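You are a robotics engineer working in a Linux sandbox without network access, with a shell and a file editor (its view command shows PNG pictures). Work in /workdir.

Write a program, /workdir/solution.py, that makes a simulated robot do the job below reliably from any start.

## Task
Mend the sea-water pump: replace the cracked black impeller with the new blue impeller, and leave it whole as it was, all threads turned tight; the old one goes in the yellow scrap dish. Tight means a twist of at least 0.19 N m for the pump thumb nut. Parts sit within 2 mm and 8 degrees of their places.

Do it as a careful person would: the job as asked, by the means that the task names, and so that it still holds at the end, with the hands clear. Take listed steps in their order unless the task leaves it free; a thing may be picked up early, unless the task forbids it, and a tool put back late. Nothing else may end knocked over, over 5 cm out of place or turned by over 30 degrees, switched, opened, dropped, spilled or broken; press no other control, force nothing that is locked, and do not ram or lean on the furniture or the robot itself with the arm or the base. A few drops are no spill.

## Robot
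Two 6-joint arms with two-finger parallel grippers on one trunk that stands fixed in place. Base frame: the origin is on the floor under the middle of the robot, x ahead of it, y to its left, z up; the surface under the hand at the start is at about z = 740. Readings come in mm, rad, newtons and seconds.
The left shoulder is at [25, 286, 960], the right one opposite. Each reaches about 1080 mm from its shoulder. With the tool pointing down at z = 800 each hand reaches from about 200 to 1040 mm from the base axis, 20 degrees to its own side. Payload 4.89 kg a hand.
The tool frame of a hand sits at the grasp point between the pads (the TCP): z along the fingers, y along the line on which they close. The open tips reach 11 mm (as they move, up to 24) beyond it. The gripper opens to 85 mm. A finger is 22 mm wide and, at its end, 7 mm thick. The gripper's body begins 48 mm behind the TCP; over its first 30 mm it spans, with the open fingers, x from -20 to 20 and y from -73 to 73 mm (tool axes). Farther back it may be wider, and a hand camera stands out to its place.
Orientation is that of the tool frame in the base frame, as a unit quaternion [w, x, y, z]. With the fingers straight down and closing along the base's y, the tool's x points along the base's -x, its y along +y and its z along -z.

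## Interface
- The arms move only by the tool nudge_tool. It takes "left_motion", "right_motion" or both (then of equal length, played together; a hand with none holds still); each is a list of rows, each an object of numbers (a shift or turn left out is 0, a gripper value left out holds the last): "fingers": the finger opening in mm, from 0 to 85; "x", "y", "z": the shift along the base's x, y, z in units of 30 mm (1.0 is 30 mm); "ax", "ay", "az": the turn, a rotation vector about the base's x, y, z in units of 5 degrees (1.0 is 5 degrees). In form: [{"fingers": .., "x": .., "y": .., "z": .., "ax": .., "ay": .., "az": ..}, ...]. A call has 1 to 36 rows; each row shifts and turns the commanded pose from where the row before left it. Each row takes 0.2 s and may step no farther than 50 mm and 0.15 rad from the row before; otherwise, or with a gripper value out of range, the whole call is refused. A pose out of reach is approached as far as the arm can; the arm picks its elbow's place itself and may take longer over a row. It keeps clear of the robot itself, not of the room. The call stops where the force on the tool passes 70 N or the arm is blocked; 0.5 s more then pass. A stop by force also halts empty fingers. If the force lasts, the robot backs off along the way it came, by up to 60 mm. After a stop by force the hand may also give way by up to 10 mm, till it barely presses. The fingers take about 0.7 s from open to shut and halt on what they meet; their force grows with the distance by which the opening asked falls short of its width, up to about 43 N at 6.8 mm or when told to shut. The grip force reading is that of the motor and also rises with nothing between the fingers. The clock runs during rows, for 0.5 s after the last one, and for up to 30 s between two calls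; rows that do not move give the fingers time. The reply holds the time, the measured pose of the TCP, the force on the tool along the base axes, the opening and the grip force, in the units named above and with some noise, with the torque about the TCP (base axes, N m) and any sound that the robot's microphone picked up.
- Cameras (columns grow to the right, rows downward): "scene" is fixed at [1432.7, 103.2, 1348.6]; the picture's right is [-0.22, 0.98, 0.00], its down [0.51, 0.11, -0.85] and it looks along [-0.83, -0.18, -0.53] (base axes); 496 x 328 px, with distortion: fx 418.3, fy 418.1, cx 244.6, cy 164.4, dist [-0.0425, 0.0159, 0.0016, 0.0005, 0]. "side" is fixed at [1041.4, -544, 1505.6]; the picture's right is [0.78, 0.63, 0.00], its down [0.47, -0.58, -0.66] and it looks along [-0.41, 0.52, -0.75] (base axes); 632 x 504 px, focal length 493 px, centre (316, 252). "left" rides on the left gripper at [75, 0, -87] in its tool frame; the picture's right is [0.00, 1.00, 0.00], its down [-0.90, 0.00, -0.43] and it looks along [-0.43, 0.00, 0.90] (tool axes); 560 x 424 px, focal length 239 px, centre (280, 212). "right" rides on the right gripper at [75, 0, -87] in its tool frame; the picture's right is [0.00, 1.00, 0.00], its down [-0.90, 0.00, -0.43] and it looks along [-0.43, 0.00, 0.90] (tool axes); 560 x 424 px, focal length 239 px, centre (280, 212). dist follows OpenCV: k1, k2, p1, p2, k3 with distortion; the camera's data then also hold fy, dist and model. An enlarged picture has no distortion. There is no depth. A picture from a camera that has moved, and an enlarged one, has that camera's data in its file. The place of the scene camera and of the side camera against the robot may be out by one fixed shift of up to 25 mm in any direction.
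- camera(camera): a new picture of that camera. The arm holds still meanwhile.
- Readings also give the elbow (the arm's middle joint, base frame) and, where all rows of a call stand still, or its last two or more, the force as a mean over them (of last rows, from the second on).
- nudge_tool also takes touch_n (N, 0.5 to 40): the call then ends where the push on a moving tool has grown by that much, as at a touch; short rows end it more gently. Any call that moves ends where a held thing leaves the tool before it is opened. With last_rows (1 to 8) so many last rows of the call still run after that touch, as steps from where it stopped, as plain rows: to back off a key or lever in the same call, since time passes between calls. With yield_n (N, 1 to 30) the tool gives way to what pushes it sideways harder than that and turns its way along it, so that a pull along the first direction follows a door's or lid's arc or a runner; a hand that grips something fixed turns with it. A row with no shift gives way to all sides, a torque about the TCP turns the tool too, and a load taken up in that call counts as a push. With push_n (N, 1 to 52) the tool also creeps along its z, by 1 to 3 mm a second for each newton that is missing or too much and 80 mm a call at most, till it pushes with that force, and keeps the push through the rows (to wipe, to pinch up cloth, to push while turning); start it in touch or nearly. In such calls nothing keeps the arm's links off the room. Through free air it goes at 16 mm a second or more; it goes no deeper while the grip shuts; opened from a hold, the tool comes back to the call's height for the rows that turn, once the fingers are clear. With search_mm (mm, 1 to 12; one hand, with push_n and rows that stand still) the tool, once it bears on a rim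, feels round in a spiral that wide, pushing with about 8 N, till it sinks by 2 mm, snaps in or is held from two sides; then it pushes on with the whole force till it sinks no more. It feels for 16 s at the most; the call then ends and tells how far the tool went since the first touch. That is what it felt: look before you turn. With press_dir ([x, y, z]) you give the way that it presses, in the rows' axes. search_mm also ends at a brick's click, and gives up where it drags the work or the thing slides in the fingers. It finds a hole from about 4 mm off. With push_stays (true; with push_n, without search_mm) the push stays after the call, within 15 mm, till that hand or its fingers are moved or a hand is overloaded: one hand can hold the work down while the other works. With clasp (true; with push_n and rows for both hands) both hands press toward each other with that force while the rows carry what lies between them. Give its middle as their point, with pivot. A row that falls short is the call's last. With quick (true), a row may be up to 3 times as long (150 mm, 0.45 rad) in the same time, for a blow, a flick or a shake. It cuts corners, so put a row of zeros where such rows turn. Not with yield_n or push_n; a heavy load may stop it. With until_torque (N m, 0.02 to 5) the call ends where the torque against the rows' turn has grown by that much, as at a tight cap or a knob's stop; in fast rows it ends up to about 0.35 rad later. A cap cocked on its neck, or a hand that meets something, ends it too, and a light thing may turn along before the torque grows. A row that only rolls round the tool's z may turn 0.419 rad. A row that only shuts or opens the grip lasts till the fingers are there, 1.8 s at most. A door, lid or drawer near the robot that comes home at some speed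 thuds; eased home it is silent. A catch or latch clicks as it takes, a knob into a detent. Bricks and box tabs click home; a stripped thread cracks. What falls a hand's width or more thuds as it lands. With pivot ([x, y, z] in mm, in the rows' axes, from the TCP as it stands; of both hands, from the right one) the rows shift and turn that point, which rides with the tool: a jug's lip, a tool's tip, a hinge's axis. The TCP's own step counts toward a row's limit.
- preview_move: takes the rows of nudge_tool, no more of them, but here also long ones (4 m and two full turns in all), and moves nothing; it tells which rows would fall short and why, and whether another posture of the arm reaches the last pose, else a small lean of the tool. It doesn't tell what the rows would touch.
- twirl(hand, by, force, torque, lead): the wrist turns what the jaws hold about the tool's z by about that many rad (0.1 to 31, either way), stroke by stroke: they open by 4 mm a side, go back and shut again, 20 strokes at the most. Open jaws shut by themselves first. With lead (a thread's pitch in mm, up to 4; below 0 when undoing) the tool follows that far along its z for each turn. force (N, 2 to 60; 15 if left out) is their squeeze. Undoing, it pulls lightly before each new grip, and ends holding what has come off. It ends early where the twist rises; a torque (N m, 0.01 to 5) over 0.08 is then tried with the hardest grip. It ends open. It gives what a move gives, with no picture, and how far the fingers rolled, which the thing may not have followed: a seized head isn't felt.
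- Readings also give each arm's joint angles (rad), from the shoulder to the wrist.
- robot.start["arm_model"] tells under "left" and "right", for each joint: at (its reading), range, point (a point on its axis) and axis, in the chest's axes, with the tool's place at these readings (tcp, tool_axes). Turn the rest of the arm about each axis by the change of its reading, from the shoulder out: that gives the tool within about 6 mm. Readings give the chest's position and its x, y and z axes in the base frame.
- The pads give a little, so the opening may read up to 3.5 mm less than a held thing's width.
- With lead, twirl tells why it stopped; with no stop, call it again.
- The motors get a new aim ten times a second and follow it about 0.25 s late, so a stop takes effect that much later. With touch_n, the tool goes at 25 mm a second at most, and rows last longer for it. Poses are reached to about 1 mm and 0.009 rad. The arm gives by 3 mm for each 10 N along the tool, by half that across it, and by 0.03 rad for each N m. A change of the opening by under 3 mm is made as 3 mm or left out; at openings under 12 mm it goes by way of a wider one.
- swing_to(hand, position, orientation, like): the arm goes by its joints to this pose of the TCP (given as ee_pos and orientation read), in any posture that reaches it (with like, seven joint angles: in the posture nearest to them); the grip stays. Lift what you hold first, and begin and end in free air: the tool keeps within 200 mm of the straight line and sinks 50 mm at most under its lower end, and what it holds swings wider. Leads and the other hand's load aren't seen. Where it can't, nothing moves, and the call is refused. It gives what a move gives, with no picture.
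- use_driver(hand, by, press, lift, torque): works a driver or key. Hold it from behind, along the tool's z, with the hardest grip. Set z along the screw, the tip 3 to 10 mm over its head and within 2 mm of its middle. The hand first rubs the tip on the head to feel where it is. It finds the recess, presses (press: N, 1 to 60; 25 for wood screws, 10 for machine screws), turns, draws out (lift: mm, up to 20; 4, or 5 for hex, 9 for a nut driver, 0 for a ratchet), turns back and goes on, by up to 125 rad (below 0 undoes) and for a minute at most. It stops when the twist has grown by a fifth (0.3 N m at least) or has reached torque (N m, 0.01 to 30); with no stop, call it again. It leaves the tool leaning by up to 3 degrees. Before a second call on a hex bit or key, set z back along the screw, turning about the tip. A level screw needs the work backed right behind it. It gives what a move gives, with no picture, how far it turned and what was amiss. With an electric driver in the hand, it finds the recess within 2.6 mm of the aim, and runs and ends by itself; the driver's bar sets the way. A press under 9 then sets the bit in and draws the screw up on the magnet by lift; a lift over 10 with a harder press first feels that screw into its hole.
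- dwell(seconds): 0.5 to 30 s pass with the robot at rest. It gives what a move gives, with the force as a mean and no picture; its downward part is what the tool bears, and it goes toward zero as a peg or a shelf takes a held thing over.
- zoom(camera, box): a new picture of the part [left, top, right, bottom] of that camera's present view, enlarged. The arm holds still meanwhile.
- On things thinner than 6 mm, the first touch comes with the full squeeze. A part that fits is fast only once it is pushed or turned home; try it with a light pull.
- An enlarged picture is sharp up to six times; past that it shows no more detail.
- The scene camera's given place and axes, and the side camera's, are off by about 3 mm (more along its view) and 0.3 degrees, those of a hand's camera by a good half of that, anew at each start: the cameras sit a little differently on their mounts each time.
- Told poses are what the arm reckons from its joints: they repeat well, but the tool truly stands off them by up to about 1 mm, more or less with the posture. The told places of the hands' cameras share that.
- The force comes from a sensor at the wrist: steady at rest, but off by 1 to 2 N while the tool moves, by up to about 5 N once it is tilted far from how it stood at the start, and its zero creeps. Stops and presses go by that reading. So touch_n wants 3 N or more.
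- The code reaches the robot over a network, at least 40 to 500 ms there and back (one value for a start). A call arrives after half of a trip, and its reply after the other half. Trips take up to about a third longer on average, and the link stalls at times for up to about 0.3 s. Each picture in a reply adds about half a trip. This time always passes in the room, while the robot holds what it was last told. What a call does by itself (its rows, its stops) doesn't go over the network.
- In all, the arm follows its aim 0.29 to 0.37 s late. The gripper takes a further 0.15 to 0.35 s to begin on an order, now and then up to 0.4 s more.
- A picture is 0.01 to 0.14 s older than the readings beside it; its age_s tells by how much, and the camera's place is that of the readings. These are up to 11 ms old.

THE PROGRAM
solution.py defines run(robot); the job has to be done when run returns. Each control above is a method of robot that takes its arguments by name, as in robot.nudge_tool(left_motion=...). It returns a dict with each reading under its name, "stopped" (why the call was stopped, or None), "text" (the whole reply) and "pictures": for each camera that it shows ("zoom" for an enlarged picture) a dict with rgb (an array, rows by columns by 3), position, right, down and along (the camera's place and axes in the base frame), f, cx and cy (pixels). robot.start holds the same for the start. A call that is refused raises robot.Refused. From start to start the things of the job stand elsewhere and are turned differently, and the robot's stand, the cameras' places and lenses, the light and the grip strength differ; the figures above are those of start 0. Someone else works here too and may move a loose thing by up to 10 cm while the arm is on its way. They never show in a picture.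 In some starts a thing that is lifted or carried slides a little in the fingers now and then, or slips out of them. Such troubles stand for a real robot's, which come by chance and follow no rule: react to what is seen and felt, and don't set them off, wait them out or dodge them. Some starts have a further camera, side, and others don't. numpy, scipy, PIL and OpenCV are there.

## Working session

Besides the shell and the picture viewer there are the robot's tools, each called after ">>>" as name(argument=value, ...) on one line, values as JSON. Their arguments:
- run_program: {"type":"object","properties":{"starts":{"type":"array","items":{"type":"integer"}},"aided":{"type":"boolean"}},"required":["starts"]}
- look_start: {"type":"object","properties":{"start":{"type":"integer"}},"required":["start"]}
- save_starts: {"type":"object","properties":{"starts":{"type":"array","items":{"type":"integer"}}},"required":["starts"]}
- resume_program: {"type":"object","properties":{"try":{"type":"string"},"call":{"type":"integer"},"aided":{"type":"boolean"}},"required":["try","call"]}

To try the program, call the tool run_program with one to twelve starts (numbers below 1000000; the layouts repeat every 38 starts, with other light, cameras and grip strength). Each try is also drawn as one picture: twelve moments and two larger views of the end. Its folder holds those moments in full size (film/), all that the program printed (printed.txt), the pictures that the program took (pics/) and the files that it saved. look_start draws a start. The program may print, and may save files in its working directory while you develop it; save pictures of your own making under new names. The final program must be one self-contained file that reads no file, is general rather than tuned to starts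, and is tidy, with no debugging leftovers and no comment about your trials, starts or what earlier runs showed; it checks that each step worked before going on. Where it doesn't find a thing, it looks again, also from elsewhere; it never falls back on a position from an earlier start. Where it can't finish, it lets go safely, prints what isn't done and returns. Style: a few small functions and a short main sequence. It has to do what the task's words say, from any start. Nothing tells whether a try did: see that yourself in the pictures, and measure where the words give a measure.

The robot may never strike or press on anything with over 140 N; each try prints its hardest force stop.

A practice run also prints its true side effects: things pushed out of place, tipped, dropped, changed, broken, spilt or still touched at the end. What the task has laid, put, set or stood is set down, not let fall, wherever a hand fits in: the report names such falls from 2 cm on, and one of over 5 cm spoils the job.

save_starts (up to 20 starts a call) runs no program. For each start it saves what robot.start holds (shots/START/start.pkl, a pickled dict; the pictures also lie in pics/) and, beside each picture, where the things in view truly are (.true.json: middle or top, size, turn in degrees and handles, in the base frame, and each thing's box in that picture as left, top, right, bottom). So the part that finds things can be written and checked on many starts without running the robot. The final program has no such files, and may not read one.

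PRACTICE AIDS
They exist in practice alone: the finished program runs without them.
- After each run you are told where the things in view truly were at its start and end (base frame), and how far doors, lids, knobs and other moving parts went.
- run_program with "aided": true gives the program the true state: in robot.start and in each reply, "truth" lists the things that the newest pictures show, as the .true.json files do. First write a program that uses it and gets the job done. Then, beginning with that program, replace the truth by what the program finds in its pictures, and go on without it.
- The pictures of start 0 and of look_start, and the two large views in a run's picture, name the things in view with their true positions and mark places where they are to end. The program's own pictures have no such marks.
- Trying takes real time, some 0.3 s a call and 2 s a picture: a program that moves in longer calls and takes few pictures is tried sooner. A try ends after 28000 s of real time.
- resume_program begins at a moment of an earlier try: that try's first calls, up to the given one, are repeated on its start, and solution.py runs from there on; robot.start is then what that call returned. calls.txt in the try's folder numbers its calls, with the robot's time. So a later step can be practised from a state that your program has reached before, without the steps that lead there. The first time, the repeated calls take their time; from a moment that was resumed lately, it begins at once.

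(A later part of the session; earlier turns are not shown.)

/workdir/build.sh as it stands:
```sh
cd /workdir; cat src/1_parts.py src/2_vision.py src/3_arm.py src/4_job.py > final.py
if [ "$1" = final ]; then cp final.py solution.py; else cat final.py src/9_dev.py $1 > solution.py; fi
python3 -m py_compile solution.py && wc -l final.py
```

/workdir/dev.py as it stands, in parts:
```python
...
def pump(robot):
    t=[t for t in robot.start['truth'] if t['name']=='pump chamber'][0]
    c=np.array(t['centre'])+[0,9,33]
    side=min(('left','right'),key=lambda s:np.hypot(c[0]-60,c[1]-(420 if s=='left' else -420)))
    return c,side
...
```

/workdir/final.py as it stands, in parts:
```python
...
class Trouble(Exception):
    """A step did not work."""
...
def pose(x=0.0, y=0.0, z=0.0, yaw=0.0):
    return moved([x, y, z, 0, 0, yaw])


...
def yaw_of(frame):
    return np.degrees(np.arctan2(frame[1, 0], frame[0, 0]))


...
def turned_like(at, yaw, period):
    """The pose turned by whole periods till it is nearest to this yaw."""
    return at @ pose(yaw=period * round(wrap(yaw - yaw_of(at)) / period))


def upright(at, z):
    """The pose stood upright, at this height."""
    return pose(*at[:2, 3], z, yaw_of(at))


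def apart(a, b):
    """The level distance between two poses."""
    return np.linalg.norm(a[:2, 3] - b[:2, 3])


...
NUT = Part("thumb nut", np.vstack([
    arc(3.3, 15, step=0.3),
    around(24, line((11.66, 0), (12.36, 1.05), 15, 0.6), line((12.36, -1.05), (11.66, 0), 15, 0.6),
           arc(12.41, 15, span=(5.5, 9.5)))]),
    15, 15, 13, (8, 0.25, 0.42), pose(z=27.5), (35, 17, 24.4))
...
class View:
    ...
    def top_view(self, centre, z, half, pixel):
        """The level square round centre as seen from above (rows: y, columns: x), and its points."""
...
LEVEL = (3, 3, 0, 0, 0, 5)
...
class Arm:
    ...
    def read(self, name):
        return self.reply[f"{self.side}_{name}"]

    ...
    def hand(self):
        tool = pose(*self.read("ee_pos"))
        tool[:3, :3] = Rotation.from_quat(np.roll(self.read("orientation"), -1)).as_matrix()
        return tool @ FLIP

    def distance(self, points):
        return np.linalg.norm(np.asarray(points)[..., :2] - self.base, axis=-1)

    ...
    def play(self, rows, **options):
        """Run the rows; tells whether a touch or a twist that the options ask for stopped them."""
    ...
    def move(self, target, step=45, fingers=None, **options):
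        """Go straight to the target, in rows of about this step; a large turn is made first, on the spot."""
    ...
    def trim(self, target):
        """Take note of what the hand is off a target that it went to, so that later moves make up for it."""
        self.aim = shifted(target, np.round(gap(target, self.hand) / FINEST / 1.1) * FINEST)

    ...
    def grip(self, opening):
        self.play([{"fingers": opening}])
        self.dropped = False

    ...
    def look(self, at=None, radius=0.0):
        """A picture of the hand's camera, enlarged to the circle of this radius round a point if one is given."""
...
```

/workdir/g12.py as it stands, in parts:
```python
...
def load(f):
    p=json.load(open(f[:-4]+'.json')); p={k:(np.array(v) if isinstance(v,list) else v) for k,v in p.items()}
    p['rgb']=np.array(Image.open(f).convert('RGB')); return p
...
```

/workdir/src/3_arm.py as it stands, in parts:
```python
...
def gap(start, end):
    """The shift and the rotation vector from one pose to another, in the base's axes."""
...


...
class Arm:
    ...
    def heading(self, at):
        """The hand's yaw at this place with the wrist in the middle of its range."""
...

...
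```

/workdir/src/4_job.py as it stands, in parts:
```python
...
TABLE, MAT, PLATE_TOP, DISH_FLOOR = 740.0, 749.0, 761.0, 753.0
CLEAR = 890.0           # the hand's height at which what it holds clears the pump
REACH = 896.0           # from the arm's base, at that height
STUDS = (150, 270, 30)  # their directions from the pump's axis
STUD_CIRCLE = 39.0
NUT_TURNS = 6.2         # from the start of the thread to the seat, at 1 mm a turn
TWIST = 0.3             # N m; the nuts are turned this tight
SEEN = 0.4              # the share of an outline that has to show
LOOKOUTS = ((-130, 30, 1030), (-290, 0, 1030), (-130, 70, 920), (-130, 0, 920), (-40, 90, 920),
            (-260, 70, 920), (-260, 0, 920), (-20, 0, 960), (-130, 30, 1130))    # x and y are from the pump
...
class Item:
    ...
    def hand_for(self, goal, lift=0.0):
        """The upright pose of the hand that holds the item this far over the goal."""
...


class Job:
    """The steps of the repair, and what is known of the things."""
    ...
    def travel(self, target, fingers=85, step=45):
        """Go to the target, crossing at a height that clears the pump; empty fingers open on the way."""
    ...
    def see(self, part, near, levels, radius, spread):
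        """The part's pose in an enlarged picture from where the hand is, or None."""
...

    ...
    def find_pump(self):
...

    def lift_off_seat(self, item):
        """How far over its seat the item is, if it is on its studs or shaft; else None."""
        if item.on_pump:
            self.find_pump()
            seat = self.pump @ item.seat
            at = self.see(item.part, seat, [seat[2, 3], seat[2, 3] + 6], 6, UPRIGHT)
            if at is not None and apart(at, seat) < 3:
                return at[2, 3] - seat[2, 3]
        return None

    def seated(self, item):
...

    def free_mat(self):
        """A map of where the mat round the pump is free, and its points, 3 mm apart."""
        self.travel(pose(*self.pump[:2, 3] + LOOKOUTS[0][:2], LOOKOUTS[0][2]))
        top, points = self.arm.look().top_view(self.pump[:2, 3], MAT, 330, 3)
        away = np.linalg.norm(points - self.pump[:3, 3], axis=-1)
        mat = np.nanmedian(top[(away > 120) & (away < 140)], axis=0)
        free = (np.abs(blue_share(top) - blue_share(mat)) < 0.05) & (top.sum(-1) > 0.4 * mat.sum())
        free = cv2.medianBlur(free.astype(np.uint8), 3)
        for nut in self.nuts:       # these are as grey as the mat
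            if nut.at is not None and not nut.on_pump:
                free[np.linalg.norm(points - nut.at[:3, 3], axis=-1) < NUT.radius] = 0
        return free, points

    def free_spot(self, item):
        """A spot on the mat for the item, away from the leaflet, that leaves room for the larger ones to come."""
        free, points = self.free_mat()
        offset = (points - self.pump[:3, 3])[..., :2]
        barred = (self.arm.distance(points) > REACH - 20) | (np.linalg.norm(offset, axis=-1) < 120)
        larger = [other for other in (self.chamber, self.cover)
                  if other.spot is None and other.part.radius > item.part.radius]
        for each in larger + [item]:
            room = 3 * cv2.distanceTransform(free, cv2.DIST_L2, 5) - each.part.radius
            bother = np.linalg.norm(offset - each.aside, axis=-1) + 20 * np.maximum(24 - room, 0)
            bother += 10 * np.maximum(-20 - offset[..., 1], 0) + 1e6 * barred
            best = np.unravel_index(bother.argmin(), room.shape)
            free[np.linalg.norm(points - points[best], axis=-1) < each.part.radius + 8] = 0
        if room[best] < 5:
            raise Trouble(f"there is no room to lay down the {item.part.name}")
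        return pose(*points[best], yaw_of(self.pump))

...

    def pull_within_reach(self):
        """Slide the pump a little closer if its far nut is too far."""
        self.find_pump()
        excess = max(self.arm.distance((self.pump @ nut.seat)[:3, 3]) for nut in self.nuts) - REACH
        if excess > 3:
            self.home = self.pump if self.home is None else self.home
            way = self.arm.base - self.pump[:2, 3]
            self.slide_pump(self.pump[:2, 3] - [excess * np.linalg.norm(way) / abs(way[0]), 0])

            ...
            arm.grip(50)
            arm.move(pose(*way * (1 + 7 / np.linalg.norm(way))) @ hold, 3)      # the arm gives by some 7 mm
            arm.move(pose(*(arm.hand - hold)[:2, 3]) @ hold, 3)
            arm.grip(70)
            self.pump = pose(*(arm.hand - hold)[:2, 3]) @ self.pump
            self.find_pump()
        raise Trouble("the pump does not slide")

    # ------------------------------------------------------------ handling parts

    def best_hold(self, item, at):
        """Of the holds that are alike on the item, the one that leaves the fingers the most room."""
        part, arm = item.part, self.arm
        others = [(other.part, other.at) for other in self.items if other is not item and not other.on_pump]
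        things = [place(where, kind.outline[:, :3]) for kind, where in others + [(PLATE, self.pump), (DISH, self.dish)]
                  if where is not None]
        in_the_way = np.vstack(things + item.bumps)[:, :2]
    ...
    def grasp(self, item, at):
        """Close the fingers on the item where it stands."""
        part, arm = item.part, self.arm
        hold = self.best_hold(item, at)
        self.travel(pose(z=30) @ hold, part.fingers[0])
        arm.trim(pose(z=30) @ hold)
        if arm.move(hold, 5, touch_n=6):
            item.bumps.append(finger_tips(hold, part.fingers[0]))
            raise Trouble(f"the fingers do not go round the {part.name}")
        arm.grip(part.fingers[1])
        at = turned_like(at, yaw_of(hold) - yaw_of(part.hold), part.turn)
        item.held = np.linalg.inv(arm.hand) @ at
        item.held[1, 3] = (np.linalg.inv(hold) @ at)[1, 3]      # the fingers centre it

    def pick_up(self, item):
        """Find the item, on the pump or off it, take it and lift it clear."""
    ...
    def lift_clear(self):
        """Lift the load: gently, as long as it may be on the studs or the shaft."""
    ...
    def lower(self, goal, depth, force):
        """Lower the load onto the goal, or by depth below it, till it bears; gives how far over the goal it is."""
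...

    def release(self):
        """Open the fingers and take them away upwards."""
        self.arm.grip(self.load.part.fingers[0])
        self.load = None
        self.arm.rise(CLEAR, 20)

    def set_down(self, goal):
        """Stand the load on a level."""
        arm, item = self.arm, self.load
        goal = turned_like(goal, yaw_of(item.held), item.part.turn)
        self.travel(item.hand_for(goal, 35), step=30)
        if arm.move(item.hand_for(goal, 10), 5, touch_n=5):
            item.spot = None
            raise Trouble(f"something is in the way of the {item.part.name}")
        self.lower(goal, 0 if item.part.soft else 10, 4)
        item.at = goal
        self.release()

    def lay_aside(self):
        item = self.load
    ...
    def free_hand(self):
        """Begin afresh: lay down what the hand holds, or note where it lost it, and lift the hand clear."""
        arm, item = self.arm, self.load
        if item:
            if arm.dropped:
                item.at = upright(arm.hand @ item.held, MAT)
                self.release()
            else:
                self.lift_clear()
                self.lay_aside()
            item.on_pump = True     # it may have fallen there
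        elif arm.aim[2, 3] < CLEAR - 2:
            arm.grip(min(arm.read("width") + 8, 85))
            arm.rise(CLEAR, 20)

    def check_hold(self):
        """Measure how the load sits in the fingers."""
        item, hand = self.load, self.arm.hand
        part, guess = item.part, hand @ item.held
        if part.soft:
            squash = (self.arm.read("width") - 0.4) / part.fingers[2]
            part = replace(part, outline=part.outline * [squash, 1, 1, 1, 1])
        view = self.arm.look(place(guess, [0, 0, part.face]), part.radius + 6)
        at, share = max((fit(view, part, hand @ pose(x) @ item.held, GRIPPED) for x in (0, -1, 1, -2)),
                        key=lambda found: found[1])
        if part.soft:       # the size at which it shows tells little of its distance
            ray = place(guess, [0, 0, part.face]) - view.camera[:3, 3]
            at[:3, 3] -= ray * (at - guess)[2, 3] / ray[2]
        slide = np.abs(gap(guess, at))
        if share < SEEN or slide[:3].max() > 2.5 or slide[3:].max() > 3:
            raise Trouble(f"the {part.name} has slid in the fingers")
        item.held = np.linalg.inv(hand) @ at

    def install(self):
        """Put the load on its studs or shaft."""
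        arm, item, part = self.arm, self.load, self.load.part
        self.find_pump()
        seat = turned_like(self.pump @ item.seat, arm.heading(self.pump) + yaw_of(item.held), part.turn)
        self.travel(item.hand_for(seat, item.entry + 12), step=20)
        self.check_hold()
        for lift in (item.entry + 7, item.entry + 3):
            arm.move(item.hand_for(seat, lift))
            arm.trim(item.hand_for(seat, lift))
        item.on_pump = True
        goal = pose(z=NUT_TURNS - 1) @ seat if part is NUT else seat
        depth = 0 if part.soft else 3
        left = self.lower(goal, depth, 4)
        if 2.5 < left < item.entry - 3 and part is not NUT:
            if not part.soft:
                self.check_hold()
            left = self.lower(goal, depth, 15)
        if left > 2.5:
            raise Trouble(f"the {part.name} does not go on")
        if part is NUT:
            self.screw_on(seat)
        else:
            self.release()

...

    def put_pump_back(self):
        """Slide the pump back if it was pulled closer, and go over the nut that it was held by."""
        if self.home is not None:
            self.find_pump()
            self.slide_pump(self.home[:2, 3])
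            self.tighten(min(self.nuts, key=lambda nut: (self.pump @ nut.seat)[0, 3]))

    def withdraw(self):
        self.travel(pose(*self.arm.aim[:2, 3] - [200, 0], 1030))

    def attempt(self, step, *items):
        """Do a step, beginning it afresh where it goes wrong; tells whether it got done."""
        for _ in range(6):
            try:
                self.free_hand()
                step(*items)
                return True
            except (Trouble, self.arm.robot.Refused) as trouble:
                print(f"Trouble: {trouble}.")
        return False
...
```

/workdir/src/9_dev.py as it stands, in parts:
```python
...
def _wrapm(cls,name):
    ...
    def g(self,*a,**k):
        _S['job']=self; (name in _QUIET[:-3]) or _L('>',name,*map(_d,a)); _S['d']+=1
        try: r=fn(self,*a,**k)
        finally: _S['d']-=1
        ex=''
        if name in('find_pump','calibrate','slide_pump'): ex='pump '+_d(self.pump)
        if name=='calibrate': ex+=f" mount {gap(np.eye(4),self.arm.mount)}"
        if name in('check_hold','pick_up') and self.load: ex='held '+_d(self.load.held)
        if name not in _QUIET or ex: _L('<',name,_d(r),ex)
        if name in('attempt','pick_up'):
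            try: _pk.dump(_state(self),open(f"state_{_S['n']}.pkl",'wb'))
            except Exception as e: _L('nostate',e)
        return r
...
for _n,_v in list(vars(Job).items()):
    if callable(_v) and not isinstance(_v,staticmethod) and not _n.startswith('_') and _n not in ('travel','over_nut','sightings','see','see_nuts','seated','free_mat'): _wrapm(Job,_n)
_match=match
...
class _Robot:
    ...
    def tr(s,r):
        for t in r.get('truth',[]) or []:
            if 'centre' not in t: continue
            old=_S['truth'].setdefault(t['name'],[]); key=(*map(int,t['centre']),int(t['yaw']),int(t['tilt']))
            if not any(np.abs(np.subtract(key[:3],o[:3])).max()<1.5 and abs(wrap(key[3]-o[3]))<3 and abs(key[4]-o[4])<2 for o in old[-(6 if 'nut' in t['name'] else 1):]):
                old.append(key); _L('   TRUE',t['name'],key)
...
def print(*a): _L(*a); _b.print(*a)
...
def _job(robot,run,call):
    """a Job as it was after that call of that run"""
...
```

```bash
cd /workdir && python3 - <<'EOF'
p='src/4_job.py'; s=open(p).read()
def rep(a,b,cnt=1):
    global s
    assert s.count(a)>=1,a
    s=s.replace(a,b)
rep('''            if at is not None and apart(at, seat) < 3:
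''','''            if at is not None and apart(at, seat) < 3 and at[2, 3] > seat[2, 3] - 2:
''')
rep('''        self.travel(pose(*self.pump[:2, 3] + LOOKOUTS[0][:2], LOOKOUTS[0][2]))
        top, points = self.arm.look().top_view(self.pump[:2, 3], MAT, 330, 3)
''','''        self.travel(pose(*self.pump[:2, 3] + [-170, 30], 1030))
        top, points = self.arm.look().top_view(self.pump[:2, 3], MAT, 360, 3)
''')
rep('''            bother = np.linalg.norm(offset - each.aside, axis=-1) + 20 * np.maximum(24 - room, 0)
            bother += 10 * np.maximum(-20 - offset[..., 1], 0) + 1e6 * barred
''','''            bother = np.linalg.norm(offset - each.aside, axis=-1) + 10 * np.maximum(16 - room, 0)
            bother += 10 * np.maximum(-20 - offset[..., 1], 0) + 1e6 * (barred | (room < 5))
''')
rep('''        if room[best] < 5:
''','''        if bother[best] > 1e6:
''')
a=s.index("    def pull_within_reach(self):"); b=s.index("    # ------------------------------------------------------------ handling parts")
s=s[:a]+'''    def excess(self):
        """How much closer along x the pump has to be for the hand to reach all its nuts."""
        self.find_pump()
        beyond = max(self.arm.distance((self.pump @ nut.seat)[:3, 3]) for nut in self.nuts) - REACH
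        return beyond * self.arm.distance(self.pump[:3, 3]) / (self.pump[0, 3] - self.arm.base[0])

    def pull_within_reach(self):
        """Slide the pump a little closer if it is too far, holding it across its nearest nut and its knob."""
        arm, excess = self.arm, self.excess()
        if excess < 4:
            return
        self.home = self.pump if self.home is None else self.home
        angle = min(STUDS, key=lambda stud: np.cos(np.radians(stud + yaw_of(self.pump))))
        hold = turned_like(self.pump @ pose(yaw=angle) @ pose(20.4, 0, 100, 90), 0, 180)
        self.travel(upright(hold, CLEAR), 70)
        if arm.move(hold, 5, touch_n=8):
            raise Trouble("the fingers do not go round the pump")
        arm.grip(50)
        arm.move(pose(-excess - GIVE) @ hold, 3)
        slide = pose(*(arm.hand - hold)[:2, 3])
        arm.move(slide @ hold, 3)
        arm.grip(70)
        self.pump = slide @ self.pump
        if self.excess() > 6:
            raise Trouble("the pump does not come closer")

'''+s[b:]
rep('''NUT_TURNS = 6.2 ''','''GIVE = 7.0              # of the arm, as it slides the pump
NUT_TURNS = 6.2 ''')
a=s.index("    def put_pump_back(self):"); b=s.index("    def withdraw(self):")
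s=s[:a]+'''    def put_pump_back(self):
        """Push the pump back if it was pulled closer, with the open fingers against the edge of its plate."""
        if self.home is None:
            return
        self.find_pump()
        if self.home[0, 3] - self.pump[0, 3] > 5:
            behind = pose(-106, 0, 15)
            start, end = (pose(*pump[:2, 3], MAT) @ behind for pump in (pose(-8) @ self.pump, pose(GIVE) @ self.home))
            self.travel(pose(z=30) @ start)
            if self.arm.move(start, 5, touch_n=6):
                raise Trouble("the fingers do not go behind the pump")
            self.arm.move(end, 3)
            self.arm.move(pose(-2 * GIVE) @ end, 5)
            self.pump = self.home
            self.find_pump()
        if apart(self.pump, self.home) > 10:
            raise Trouble("the pump is not back in its place")

'''+s[b:]
rep('''        arm.trim(pose(z=30) @ hold)
        if arm.move(hold, 5, touch_n=6):
            item.bumps''','''        arm.trim(pose(z=30) @ hold)
        if not item.on_pump:
            now = self.see(part, at, [at[2, 3]], 4, LEVEL)
            if now is None or apart(now, at) > 2:
                raise Trouble(f"the {part.name} has moved")
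        if arm.move(hold, 5, touch_n=6):
            item.bumps''')
rep('''        if item:
            if arm.dropped:
                item.at = upright(arm.hand @ item.held, MAT)
                self.release()
            else:
                self.lift_clear()
                self.lay_aside()
            item.on_pump = True     # it may have fallen there
''','''        if item and arm.dropped:
            item.at = upright(arm.hand @ item.held, MAT)
            item.on_pump = apart(item.at, self.pump) < 80
            self.release()
        elif item:
            self.lift_clear()
            self.lay_aside()
''')
rep('''        if share < SEEN or slide[:3].max() > 2.5 or slide[3:].max() > 3:
            raise Trouble(f"the {part.name} has slid in the fingers")
        item.held = np.linalg.inv(hand) @ at
''','''        if share < SEEN or slide[:3].max() > 2.2 or slide[3:].max() > 3:
            raise Trouble(f"the {part.name} has slid in the fingers")
        if not part.soft:
            item.held = np.linalg.inv(hand) @ at
''')
rep('''        depth = 0 if part.soft else 3
        left = self.lower(goal, depth, 4)
        if 2.5 < left < item.entry - 3 and part is not NUT:
            if not part.soft:
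                self.check_hold()
            left = self.lower(goal, depth, 15)
        if left > 2.5:
''','''        left = self.lower(goal, 0 if part.soft else 3, 4)
        if left > 2.5 and part.soft:
            left = self.lower(goal, 0, 15) - item.entry / 3     # it sinks the rest of the way when it is let go
        elif left > 2.5:
            left = self.feel_in(goal)
        if left > 2.5:
''')
rep('''    def release(self):
''','''    def feel_in(self, goal):
        """Let the load feel its way onto its studs; gives how far over the goal it ends."""
        self.arm.play([{}], push_n=8, search_mm=3)
        self.arm.aim = self.arm.hand
        return self.arm.hand[2, 3] - self.load.hand_for(goal)[2, 3]

    def release(self):
''')
open(p,'w').write(s)
p='src/9_dev.py'; s=open(p).read()
rep("if 'centre' not in t: continue","if 'centre' not in t or 'yaw' not in t or 'tilt' not in t: continue")
rep("'calibrate','slide_pump'","'calibrate','put_pump_back','pull_within_reach'")
rep("'free_mat')","'free_mat','best_hold')")
open(p,'w').write(s)
EOF
sh build.sh
cat > g10.py <<'EOF'
# offline check of free_spot on synthetic maps
import pickle,numpy as np
exec(open('final.py').read())
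class R: pass
r=R(); r.start=pickle.load(open('shots/0/start.pkl','rb')); j0=Job(r)
rng=np.random.default_rng(0); fails=0; rooms=[]; ys=[]
import copy
for n in range(400):
    p=[(795,-145),(795,-95),(795,-45),(795,5),(795,55),(845,-145),(845,-95),(845,-45),(845,5),(845,55),(895,-145),(895,-95)][n%12]
    j=copy.copy(j0)
    for it in j.items: it.spot=None
    j.pump=pose(p[0],p[1],MAT); mat=np.array(p[:2])+[0,25]
    j.arm=min(j.arms,key=lambda a:a.distance(j.pump[:3,3])); j.find_pump=lambda:None
    ex=j.excess()
    if ex>4: j.pump[0,3]-=ex
    st=np.arange(-360,361,3); pts=np.stack(np.broadcast_arrays(j.pump[0,3]+st,j.pump[1,3]+st[:,None],MAT),-1)
    box=lambda c,hx,hy:(abs(pts[...,0]-c[0])<hx)&(abs(pts[...,1]-c[1])<hy)
    new=np.add(p,[rng.uniform(-250,-115),rng.uniform(50,185)]); dish=[p[0]-300,p[1]+5]
    base=box(mat,420,164)&~box(j.pump[:2,3]+[3,0],98,73)&~box(dish,58,59)&(pts[...,0]>j.pump[0,3]-350)
    base&=np.hypot(pts[...,0]-new[0],pts[...,1]-new[1])>27
    out=[];rr=[]
    for it in j.nuts+[j.cover,j.chamber]:
        j.free_mat=lambda:(base.astype(np.uint8),pts)
        try: it.spot=j.free_spot(it)
        except Trouble as e: out.append('FAIL'); fails+=1; break
        d=np.linalg.norm(pts-it.spot[:3,3],axis=-1); room=d[~base].min()-it.part.radius; rr.append(room); ys.append((it.spot-j.pump)[1,3])
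        base=base&(d>it.part.radius); out.append(f"{(it.spot-j.pump)[:2,3].round().astype(int).tolist()} {room:.0f}")
    if 'FAIL' in out or min(ys[-5:])<-45 or min(rr[:3])<13: print(n,p,round(ex),'new',(new-p).round(),out)
    else: rooms.append(rr)
print(fails,np.percentile(rooms,[0,5,50],axis=0).round())
EOF
python3 g10.py | tail -40
```

```text
908 final.py
91 (845, -45) 14 new [-231.  140.] ['[-171, 165] 11', '[-177, 108] 12', '[-246, 93] 17', '[-102, 129] 11', '[-162, 21] 9']
106 (895, -145) 22 new [-242.  148.] ['[-180, 111] 15', '[-171, 162] 11', '[-219, 93] 17', '[-99, 129] 10', '[-159, 21] 6']
113 (845, -145) -27 new [-183.   72.] ['[-30, 126] 41', '[-42, 162] 13', '[-195, 159] 17', '[-117, 129] 13', '[-165, -21] 12']
125 (845, -145) -27 new [-198.   94.] ['[-30, 126] 41', '[-42, 162] 13', '[-195, 159] 17', '[-117, 129] 13', '[-168, 0] 15']
163 (845, -45) 14 new [-226.  141.] ['[-177, 108] 10', '[-225, 90] 14', '[-168, 165] 11', '[-102, 129] 11', '[-162, 21] 9']
166 (895, -145) 22 new [-181.   53.] ['[-123, 9] 17', '[-162, -6] 17', '[-114, 60] 5', '[-93, 129] 10', '[-213, 126] 6']
169 (795, -95) -59 new [-220.  125.] ['[-21, 126] 41', '[18, 120] 14', '[-33, 162] 13', '[-105, 129] 11', '[-168, 21] 18']
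173 (845, -145) -27 new [-217.  128.] ['[-21, 126] 41', '[-33, 162] 13', '[-177, 162] 14', '[-105, 129] 11', '[-168, 21] 18']
175 (845, -45) 14 new [-125.   71.] ['[-45, 114] 29', '[-72, 147] 17', '[-81, 111] 11', '[-183, 126] 16', '[-162, -9] 9']
185 (845, -145) -27 new [-189.  103.] ['[-24, 126] 41', '[-36, 162] 13', '[-186, 159] 17', '[-108, 129] 12', '[-168, 6] 16']
191 (895, -95) 41 new [-122.   72.] ['[-39, 117] 23', '[-60, 153] 17', '[-75, 120] 11', '[-288, 129] 13', '[-165, 120] 10']
214 (895, -145) 22 new [-235.  134.] ['[-168, 165] 11', '[-171, 108] 10', '[-249, 93] 17', '[-99, 129] 10', '[-159, 21] 6']
218 (795, -45) -36 new [-188.   89.] ['[-24, 126] 41', '[-39, 156] 9', '[-186, 159] 17', '[-108, 129] 12', '[-168, -9] 16']
229 (795, -95) -59 new [-228.  168.] ['[-21, 126] 41', '[18, 120] 14', '[-33, 162] 13', '[-105, 129] 11', '[-168, 21] 18']
235 (845, -45) 14 new [-221.   60.] ['[-45, 114] 29', '[-69, 147] 15', '[-75, 96] 10', '[-147, 126] 16', '[-159, -18] 8']
250 (895, -145) 22 new [-239.  168.] ['[-183, 123] 17', '[-216, 96] 17', '[-168, 165] 11', '[-99, 129] 10', '[-159, 21] 6']
253 (795, -95) -59 new [-225.  181.] ['[-21, 126] 41', '[18, 120] 14', '[-33, 162] 13', '[-105, 129] 11', '[-168, 21] 18']
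257 (845, -145) -27 new [-216.  176.] ['[-21, 126] 41', '[-33, 162] 13', '[-189, 126] 18', '[-105, 129] 11', '[-168, 21] 18']
269 (845, -145) -27 new [-224.  155.] ['[-21, 126] 41', '[-33, 162] 13', '[-186, 114] 17', '[-105, 129] 11', '[-168, 21] 18']
284 (845, 5) 15 new [-141.   53.] ['[12, 126] 41', '[39, 159] 17', '[0, 162] 13', '[-72, 129] 10', '[-192, 120] 10']
289 (795, -95) -59 new [-198.  133.] ['[-21, 126] 41', '[18, 120] 14', '[-33, 162] 13', '[-105, 129] 11', '[-168, 21] 18']
305 (845, -145) -27 new [-193.  101.] ['[-27, 126] 41', '[-39, 162] 13', '[-189, 159] 17', '[-111, 129] 13', '[-168, 6] 15']
306 (845, -95) -8 new [-234.  108.] ['[-30, 117] 32', '[-183, 159] 17', '[-183, 114] 12', '[-105, 129] 11', '[-168, 21] 18']
317 (845, -145) -27 new [-217.  149.] ['[-21, 126] 41', '[-33, 162] 13', '[-183, 111] 12', '[-105, 129] 11', '[-168, 21] 18']
319 (845, -45) 14 new [-220.  152.] ['[-219, 96] 18', '[-177, 108] 13', '[-255, 126] 17', '[-102, 129] 11', '[-162, 21] 9']
322 (895, -145) 22 new [-132.  131.] ['[-33, 123] 38', '[-54, 159] 17', '[-66, 102] 13', '[-234, 126] 16', '[-159, 21] 6']
325 (795, -95) -59 new [-183.  114.] ['[-18, 126] 41', '[-30, 162] 13', '[18, 120] 11', '[-102, 129] 10', '[-168, 15] 16']
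331 (845, -45) 14 new [-145.  114.] ['[-45, 114] 29', '[-72, 147] 17', '[-81, 99] 12', '[-237, 126] 16', '[-162, 21] 9']
335 (895, -95) 41 new [-120.  112.] ['[-66, 162] 12', '[-123, 42] 17', '[-123, 0] 17', '[-291, 129] 13', '[-171, 123] 9']
355 (845, -45) 14 new [-134.  113.] ['[-45, 114] 29', '[-72, 147] 17', '[-75, 96] 9', '[-237, 126] 16', '[-162, 21] 9']
362 (795, -45) -36 new [-227.  153.] ['[-21, 126] 41', '[-186, 114] 17', '[-177, 162] 11', '[-105, 129] 11', '[-168, 21] 18']
370 (895, -145) 22 new [-213.  126.] ['[-237, 93] 17', '[-237, 159] 17', '[-165, 168] 8', '[-99, 129] 10', '[-159, 21] 6']
377 (845, -145) -27 new [-232.  151.] ['[-21, 126] 41', '[-33, 162] 13', '[-189, 114] 17', '[-105, 129] 11', '[-168, 21] 18']
383 (895, -95) 41 new [-238.  173.] ['[-39, 117] 32', '[-60, 153] 17', '[-75, 120] 11', '[-150, 99] 14', '[-273, 126] 6']
385 (795, -95) -59 new [-210.  130.] ['[-21, 126] 41', '[18, 120] 14', '[-33, 162] 13', '[-105, 129] 11', '[-168, 21] 18']
386 (795, -45) -36 new [-202.  149.] ['[-21, 126] 41', '[-225, 99] 17', '[-177, 108] 9', '[-105, 129] 11', '[-168, 21] 18']
395 (895, -95) 41 new [-118.   99.] ['[-60, 153] 18', '[-123, 39] 17', '[-93, 165] 10', '[-291, 129] 13', '[-168, 123] 9']
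0 [[14. 14. 14.  6.  5.]
 [17. 17. 14. 10.  6.]
 [41. 17. 17. 16. 17.]]
```

```bash
cd /workdir && python3 - <<'EOF'
p='src/4_job.py'; s=open(p).read()
a='''        goal = turned_like(goal, yaw_of(item.held), item.part.turn)
'''
assert a in s
s=s.replace(a,'''        goal = turned_like(goal, yaw_of(self.best_hold(item, goal) @ item.held), item.part.turn)
''')
open(p,'w').write(s)
EOF
ls runs/021_start13/state* | tr '\n' ' '; grep -E "< pick_up|> attempt" runs/021_start13/log.txt | sed 's/  */ /g' | cut -c1-80 | sed -n 14,40p
cat > x2.py <<'EOF'
def trial(j,off,yaw=0):
    arm,item=j.arm,j.load; part=item.part
    j.find_pump()
    seat=turned_like(j.pump@item.seat,arm.heading(j.pump)+yaw_of(item.held),part.turn)
    j.travel(item.hand_for(seat,item.entry+12),step=20); j.check_hold()
    seat=pose(*off)@seat@pose(yaw=yaw)
    for lift in (item.entry+7,item.entry+3):
        arm.move(item.hand_for(seat,lift)); arm.trim(item.hand_for(seat,lift))
    goal=pose(z=NUT_TURNS-1)@seat if part is NUT else seat
    a=j.lower(goal,3,4); b=None
    if a>2.5:
        h=arm.hand; t=arm.reply['time_s']; b=j.feel_in(goal); print('   ',arm.reply['stopped'],[l for l in arm.reply['text'].split('\n') if not l.startswith(('left','right','chest','time','truth'))],gap(h,arm.hand),arm.read('ft_force'),round(arm.reply['time_s']-t))
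    print(part.name,off,yaw,round(a,1),b)
    item.on_pump=True; j.lift_clear()
def _run(robot):
    j=_job(robot,'021_start13',CALL)
    for off in [(0,0),(1.2,0),(0,2),(-2.5,1)]: trial(j,off)
    j.install(); print(j.seated(j.chamber))
    j.pick_up(j.cover)
    for off in [(0,0),(1.2,0),(0,2),(-2.5,1)]: trial(j,off)
    j.install(); print(j.seated(j.cover))
    j.pick_up(j.nuts[2])
    for off in [(0,0),(1.2,0),(0,-1.2),(0,2),(-2.5,1)]: trial(j,off)
    j.install(); print(j.seated(j.nuts[2]))
    j.put_pump_back()
EOF
```

```text
runs/021_start13/state_111.pkl runs/021_start13/state_119.pkl runs/021_start13/state_12.pkl runs/021_start13/state_130.pkl runs/021_start13/state_138.pkl runs/021_start13/state_149.pkl runs/021_start13/state_157.pkl runs/021_start13/state_172.pkl runs/021_start13/state_183.pkl runs/021_start13/state_192.pkl runs/021_start13/state_206.pkl runs/021_start13/state_213.pkl runs/021_start13/state_226.pkl runs/021_start13/state_23.pkl runs/021_start13/state_233.pkl runs/021_start13/state_246.pkl runs/021_start13/state_253.pkl runs/021_start13/state_287.pkl runs/021_start13/state_309.pkl runs/021_start13/state_338.pkl runs/021_start13/state_372.pkl runs/021_start13/state_379.pkl runs/021_start13/state_4.pkl runs/021_start13/state_413.pkl runs/021_start13/state_429.pkl runs/021_start13/state_445.pkl runs/021_start13/state_461.pkl runs/021_start13/state_47.pkl runs/021_start13/state_55.pkl runs/021_start13/state_620.pkl runs/021_start13/state_623.pkl runs/021_start13/state_624.pkl runs/021_start13/state_79.pkl runs/021_start13/state_87.pkl  157 398.1 > attempt scrap old impeller
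 172 422.7 < pick_up None held <-0.4 0.0 -28.5 y-89.9 t0.3>
 183 440.2 > attempt put_on new impeller
 192 457.9 < pick_up None held <1.4 0.0 -28.8 y-90.1 t0.3>
 206 478.3 > attempt put_on chamber
 213 492.2 < pick_up None held <-0.2 9.4 -24.5 y0.2 t0.3>
 226 512.1 > attempt put_on cover
 233 528.0 < pick_up None held <-0.4 0.0 -32.5 y0.1 t0.3>
 246 545.4 > attempt put_on thumb nut2
 253 560.6 < pick_up None held <-0.3 0.0 -27.0 y0.1 t0.5>
 287 656.0 > attempt put_on thumb nut1
 309 694.5 < pick_up None held <0.3 -0.0 -27.2 y-0.0 t0.2>
 338 741.9 < pick_up None held <0.2 0.0 -27.5 y0.2 t0.1>
 372 837.1 > attempt put_on thumb nut0
 379 852.1 < pick_up None held <0.0 -0.0 -27.9 y-0.1 t0.2>
 413 945.2 > attempt tighten thumb nut0
 429 971.9 > attempt tighten thumb nut1
 445 1000.0 > attempt tighten thumb nut2
 461 1024.7 > attempt put_pump_back
 620 1359.4 > attempt scrap old impeller
 623 1363.4 > attempt withdraw
```

```bash
cd /workdir && sed -i 's/CALL/213/' x2.py && sh build.sh x2.py
```

```text
908 final.py
```

>>> resume_program(try="021_start13", call=213, aided=true)

```text
start 13: the program ran to its end; ended at 901 s after 226 calls; force stops 0; side effects: none; picture: runs/022_start13/film.png
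truly, at the start (base frame, mm): new blue impeller middle [620.0, 59.0, 760.0], turned -73.0 degrees; pump chamber middle [845.0, -54.0, 808.0], turned 180.0 degrees; pump cover middle [845.0, -54.0, 830.0], turned 180.0 degrees; pump thumb nut middle [845.0, -84.0, 833.0], turned 180.0 degrees; pump thumb nut middle [879.0, -26.0, 833.0], turned 180.0 degrees; pump thumb nut middle [811.0, -26.0, 833.0], turned 180.0 degrees; yellow scrap dish inside top [545.0, -40.0, 753.0], turned 180.0 degrees; yellow scrap dish middle [545.0, -40.0, 761.0], turned 180.0 degrees; pump leaflet middle [822.0, -305.0, 873.0], turned 178.0 degrees; pump pedestal middle [845.0, -45.0, 793.0], turned 180.0 degrees; pump kit board middle [845.0, -20.0, 744.0], turned 180.0 degrees
truly, at the end (base frame, mm): new blue impeller middle [839.0, -45.0, 806.0], turned -59.0 degrees; pump chamber middle [840.0, -54.0, 808.0], turned -179.0 degrees; pump cover middle [840.0, -54.0, 831.0], turned -179.0 degrees; pump thumb nut middle [648.0, 110.0, 756.0], turned 83.0 degrees; pump thumb nut middle [873.0, -25.0, 833.0], turned 41.0 degrees; pump thumb nut middle [579.0, 106.0, 756.0], turned 77.0 degrees; cracked black impeller middle [545.0, -41.0, 764.0], turned 120.0 degrees; yellow scrap dish inside top [545.0, -40.0, 753.0], turned 180.0 degrees; pump pedestal middle [839.0, -45.0, 793.0], turned -179.0 degrees; pump kit board middle [845.0, -20.0, 744.0], turned 180.0 degrees; pump leaflet middle [822.0, -305.0, 873.0], turned 178.0 degrees; yellow scrap dish middle [545.0, -40.0, 761.0], turned 180.0 degrees
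rst touch: [2.2, 0.4, -15.9]', 'stopped in row 1 (right hand): it sank and bears again, or is held from two sides; the commanded pose is now the measured one'] [  2.3    0.6  -16.     0.58  -0.09   2.18] [0.1, 0.8, 1.0] 6
cover (0, 0) 0 16.4 0.4416719375951743
    stopped in row 1 (right hand): it sank and bears again, or is held from two sides; the commanded pose is now the measured one ['the right tool went since the first touch: [0.5, -0.5, -12.9]', 'stopped in row 1 (right hand): it sank and bears again, or is held from two sides; the commanded pose is now the measured one'] [  0.1   -0.5  -14.3    0.22   0.13   0.57] [-0.2, 1.1, 1.1] 3
cover (1.2, 0) 0 14.2 -0.14707959652025693
    stopped in row 1 (right hand): it sank and bears again, or is held from two sides; the commanded pose is now the measured one ['the right tool went since the first touch: [0.1, -0.3, -14.5]', 'stopped in row 1 (right hand): it sank and bears again, or is held from two sides; the commanded pose is now the measured one'] [  0.6   -1.2  -15.1    0.02  -0.34   0.34] [0.1, -0.2, 1.2] 3
cover (0, 2) 0 15.0 -0.08130893091345115
    stopped in row 1 (right hand): it sank and bears again, or is held from two sides; the commanded pose is now the measured one ['the right tool went since the first touch: [2.8, -1.2, -16.3]', 'stopped in row 1 (right hand): it sank and bears again, or is held from two sides; the commanded pose is now the measured one'] [  2.7   -1.3  -16.5   -0.17  -1.04   0.8 ] [0.0, -0.3, 1.4] 6
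cover (-2.5, 1) 0 16.3 -0.20806556529396403
True
thumb nut (0, 0) 0 0.9 None
thumb nut (1.2, 0) 0 0.4 None
thumb nut (0, -1.2) 0 0.8 None
    stopped in row 1 (right hand): it sank and bears again, or is held from two sides; the commanded pose is now the measured one ['the right tool went since the first touch: [-0.4, -1.2, -3.8]', 'stopped in row 1 (right hand): it sank and bears again, or is held from two sides; the commanded pose is now the measured one'] [-0.6  -0.5  -2.    0.29 -0.42  0.11] [1.0, 0.5, 0.7] 7
thumb nut (0, 2) 0 2.9 0.9391121759025509
    stopped in row 1 (right hand): it sank and bears again, or is held from two sides; the commanded pose is now the measured one ['the right tool went since the first touch: [2.9, -2.1, -4.9]', 'stopped in row 1 (right hand): it sank and bears again, or is held from two sides; the commanded pose is now the measured one'] [ 3.   -2.4  -5.2   0.2   0.26  0.34] [0.3, 0.6, 1.8] 8
thumb nut (-2.5, 1) 0 6.1 0.9302121589295211
True
```

```bash
cd /workdir && grep -E "^(chamber|cover|thumb|True|False)" runs/022_start13/printed.txt | cut -c1-100; grep -E "^    " runs/022_start13/printed.txt | sed 's/.*one.\] //' ; grep -A22 "> put_pump_back" runs/022_start13/log.txt | sed 's/  */ /g' | grep -vE "> find|< find |TRUE pump (thumb|cov|cham|leaf)|TRUE (new|yel|cra)|< find_pump" | cut -c1-140; grep -E "match (cover|thumb nut) r 4" runs/022_start13/log.txt;  grep -B22 -m1 "cover (0, 0)" runs/022_start13/log.txt | sed 's/  */ /g' | grep -vE "> find|< find |TRUE pump (thumb|leaf)|TRUE (yel|cra)|< find_pump|> lower|> check" | cut -c1-150
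```

```text
chamber (0, 0) 0 -0.2 None
chamber (1.2, 0) 0 -0.2 None
chamber (0, 2) 0 40.8 -0.13957990535698173
chamber (-2.5, 1) 0 42.5 -0.04478569496473028
True
cover (0, 0) 0 16.4 0.4416719375951743
cover (1.2, 0) 0 14.2 -0.14707959652025693
cover (0, 2) 0 15.0 -0.08130893091345115
cover (-2.5, 1) 0 16.3 -0.20806556529396403
True
thumb nut (0, 0) 0 0.9 None
thumb nut (1.2, 0) 0 0.4 None
thumb nut (0, -1.2) 0 0.8 None
thumb nut (0, 2) 0 2.9 0.9391121759025509
thumb nut (-2.5, 1) 0 6.1 0.9302121589295211
True
[  0.2   -1.6  -40.9    0.46   0.92   0.8 ] [0.2, -0.5, -1.5] 6
[  3.6   -1.1  -42.5    0.23  -0.23  -0.23] [0.0, -0.7, -1.5] 8
[  2.3    0.6  -16.     0.58  -0.09   2.18] [0.1, 0.8, 1.0] 6
[  0.1   -0.5  -14.3    0.22   0.13   0.57] [-0.2, 1.1, 1.1] 3
[  0.6   -1.2  -15.1    0.02  -0.34   0.34] [0.1, -0.2, 1.2] 3
[  2.7   -1.3  -16.5   -0.17  -1.04   0.8 ] [0.0, -0.3, 1.4] 6
[-0.6  -0.5  -2.    0.29 -0.42  0.11] [1.0, 0.5, 0.7] 7
[ 3.   -2.4  -5.2   0.2   0.26  0.34] [0.3, 0.6, 1.8] 8
 427 880.4 > put_pump_back
 428 883.4 . r 1 [85] [851.8, -46.8, 890.1] y1.3 F[0.2, 0.4, 0.3] T0.01 w85.0 g0.0 e[0.2,-0.0,0.1] s0 
 429 883.4 match pump r 20 (<831.5 -46.7 749.0 y0.4> 0.92) 0.4s
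 430 886.0 . r 3 [85] [717.5, -47.4, 889.7] y1.3 F[-0.2, 0.5, 0.4] T0.02 w85.0 g0.0 e[-0.0,-0.7,-0.3] s45 
 431 887.6 . r 3 [85] [717.8, -46.7, 793.7] y1.3 F[-0.3, 0.7, 0.9] T0.02 w85.0 g0.1 e[0.3,0.0,-0.3] s32 
 432 890.0 . r 7 {'touch_n': 6} [718.1, -46.9, 763.9] y1.3 F[-0.2, 0.6, 0.9] T0.02 w85.0 g0.0 e[0.6,-0.2,-0.1] s4 
 433 893.1 . r 10 [733.3, -45.7, 764.0] y0.6 F[-39.5, -3.9, 8.8] T-0.5 w85.8 g0.8 e[-12.0,0.4,0.0] s3 
 433 893.1 TRUE pump pedestal (839, -45, 793, -179, 0)
 434 894.7 . r 3 [732.2, -45.5, 764.0] y1.3 F[0.0, 0.5, 0.1] T0.01 w85.0 g0.0 e[0.9,0.6,0.0] s5 
 435 896.3 . r 3 [731.7, -45.6, 890.3] y1.3 F[-0.7, 0.4, 0.3] T0.01 w85.0 g0.1 e[0.4,0.5,0.3] s42 
 436 897.9 . r 3 [85] [863.9, -45.8, 890.2] y1.3 F[-0.7, 0.4, 0.5] T0.01 w85.0 g0.0 e[-0.4,0.3,0.2] s44 
 437 897.9 match pump r 20 (<838.7 -45.8 749.0 y0.8> 0.92) 0.3s
 438 900.0 . r 1 [85] [858.8, -45.2, 890.0] y1.3 F[-0.2, 0.1, 0.6] T0.0 w85.0 g0.0 e[0.1,0.6,0.0] s6 
 439 900.0 match pump r 20 (<838.6 -45.7 749.0 y0.8> 0.92) 0.3s
 273  599.4   match cover r 4 (<718.4 82.3 749.0 y0.3> 0.77) 0.3s
 338  702.1   match thumb nut r 4 (<561.3 56.9 749.0 y14.0> 0.80) 0.1s
 279 611.9 TRUE pump cover (829, -55, 865, 176, 0)
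 280 613.1 . r 1 [829.5, -46.1, 882.2] y0.5 F[-0.2, 0.0, -1.0] T0.02 w20.6 g45.0 e[0.2,0.8,0.1] s8 
 280 613.1 TRUE pump cover (829, -55, 858, 176, 0)
 281 613.1 fit <828.9 -46.2 849.1 y0.4 t0.5> (<828.7 -46.6 848.4 y1.2 t0.8> 0.36) [-0.13 -0.42 -0.66 1.21 0.22 0.75]
 281 613.1 fit <827.9 -46.2 849.1 y0.4 t0.5> (<828.7 -46.6 848.5 y1.1 t0.8> 0.36) [ 0.85 -0.41 -0.64 1.21 0.23 0.74]
 281 613.1 fit <829.9 -46.2 849.1 y0.4 t0.5> (<828.5 -46.5 848.7 y-2.1 t0.9> 0.41) [-1.4 -0.39 -0.35 1.31 0.41 -2.54]
 281 613.1 fit <826.9 -46.2 849.1 y0.4 t0.5> (<827.3 -46.9 850.0 y-0.1 t0.6> 0.32) [ 0.44 -0.66 0.94 0.72 0.52 -0.46]
 281 613.1 < check_hold None held <-1.0 -0.4 -33.5 y-2.6 t1.0>
 282 615.0 . r 1 [829.7, -45.9, 877.4] y3.1 F[0.3, 0.3, -0.8] T0.01 w20.6 g43.9 e[0.0,0.6,-0.1] s5 
 282 615.0 TRUE pump cover (829, -55, 853, 178, 0)
 283 616.2 . r 1 [829.8, -46.1, 873.4] y3.1 F[-0.2, 0.3, -0.9] T0.02 w20.6 g43.7 e[0.1,0.4,-0.1] s4 
 283 616.2 TRUE pump cover (829, -55, 849, 178, 0)
 284 618.0 . r 12 {'touch_n': 4} [830.0, -46.3, 870.9] y3.1 F[0.3, 0.4, 1.3] T0.02 w20.6 g43.5 STOP the force on the tool changed by as much 
 284 618.0 TRUE pump cover (830, -55, 846, 178, 1)
 284 618.0 < lower 16.44 
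 284 618.0 > feel_in <828.7 -46.9 821.0 y0.3>
 285 623.9 . r 1 {'push_n': 8, 'search_mm': 3} [832.3, -45.7, 854.9] y5.3 F[0.1, 0.8, 1.0] T-0.02 w20.6 g43.9 STOP it sank and bears again, or is held
 285 623.9 TRUE pump cover (832, -55, 830, -180, 0)
 285 623.9 < feel_in 0.44 
 285 623.9 stopped in row 1 (right hand): it sank and bears again, or is held from two sides; the commanded pose is now the measured one ['the right t
 285 623.9 cover (0, 0) 0 16.4 0.4416719375951743
```

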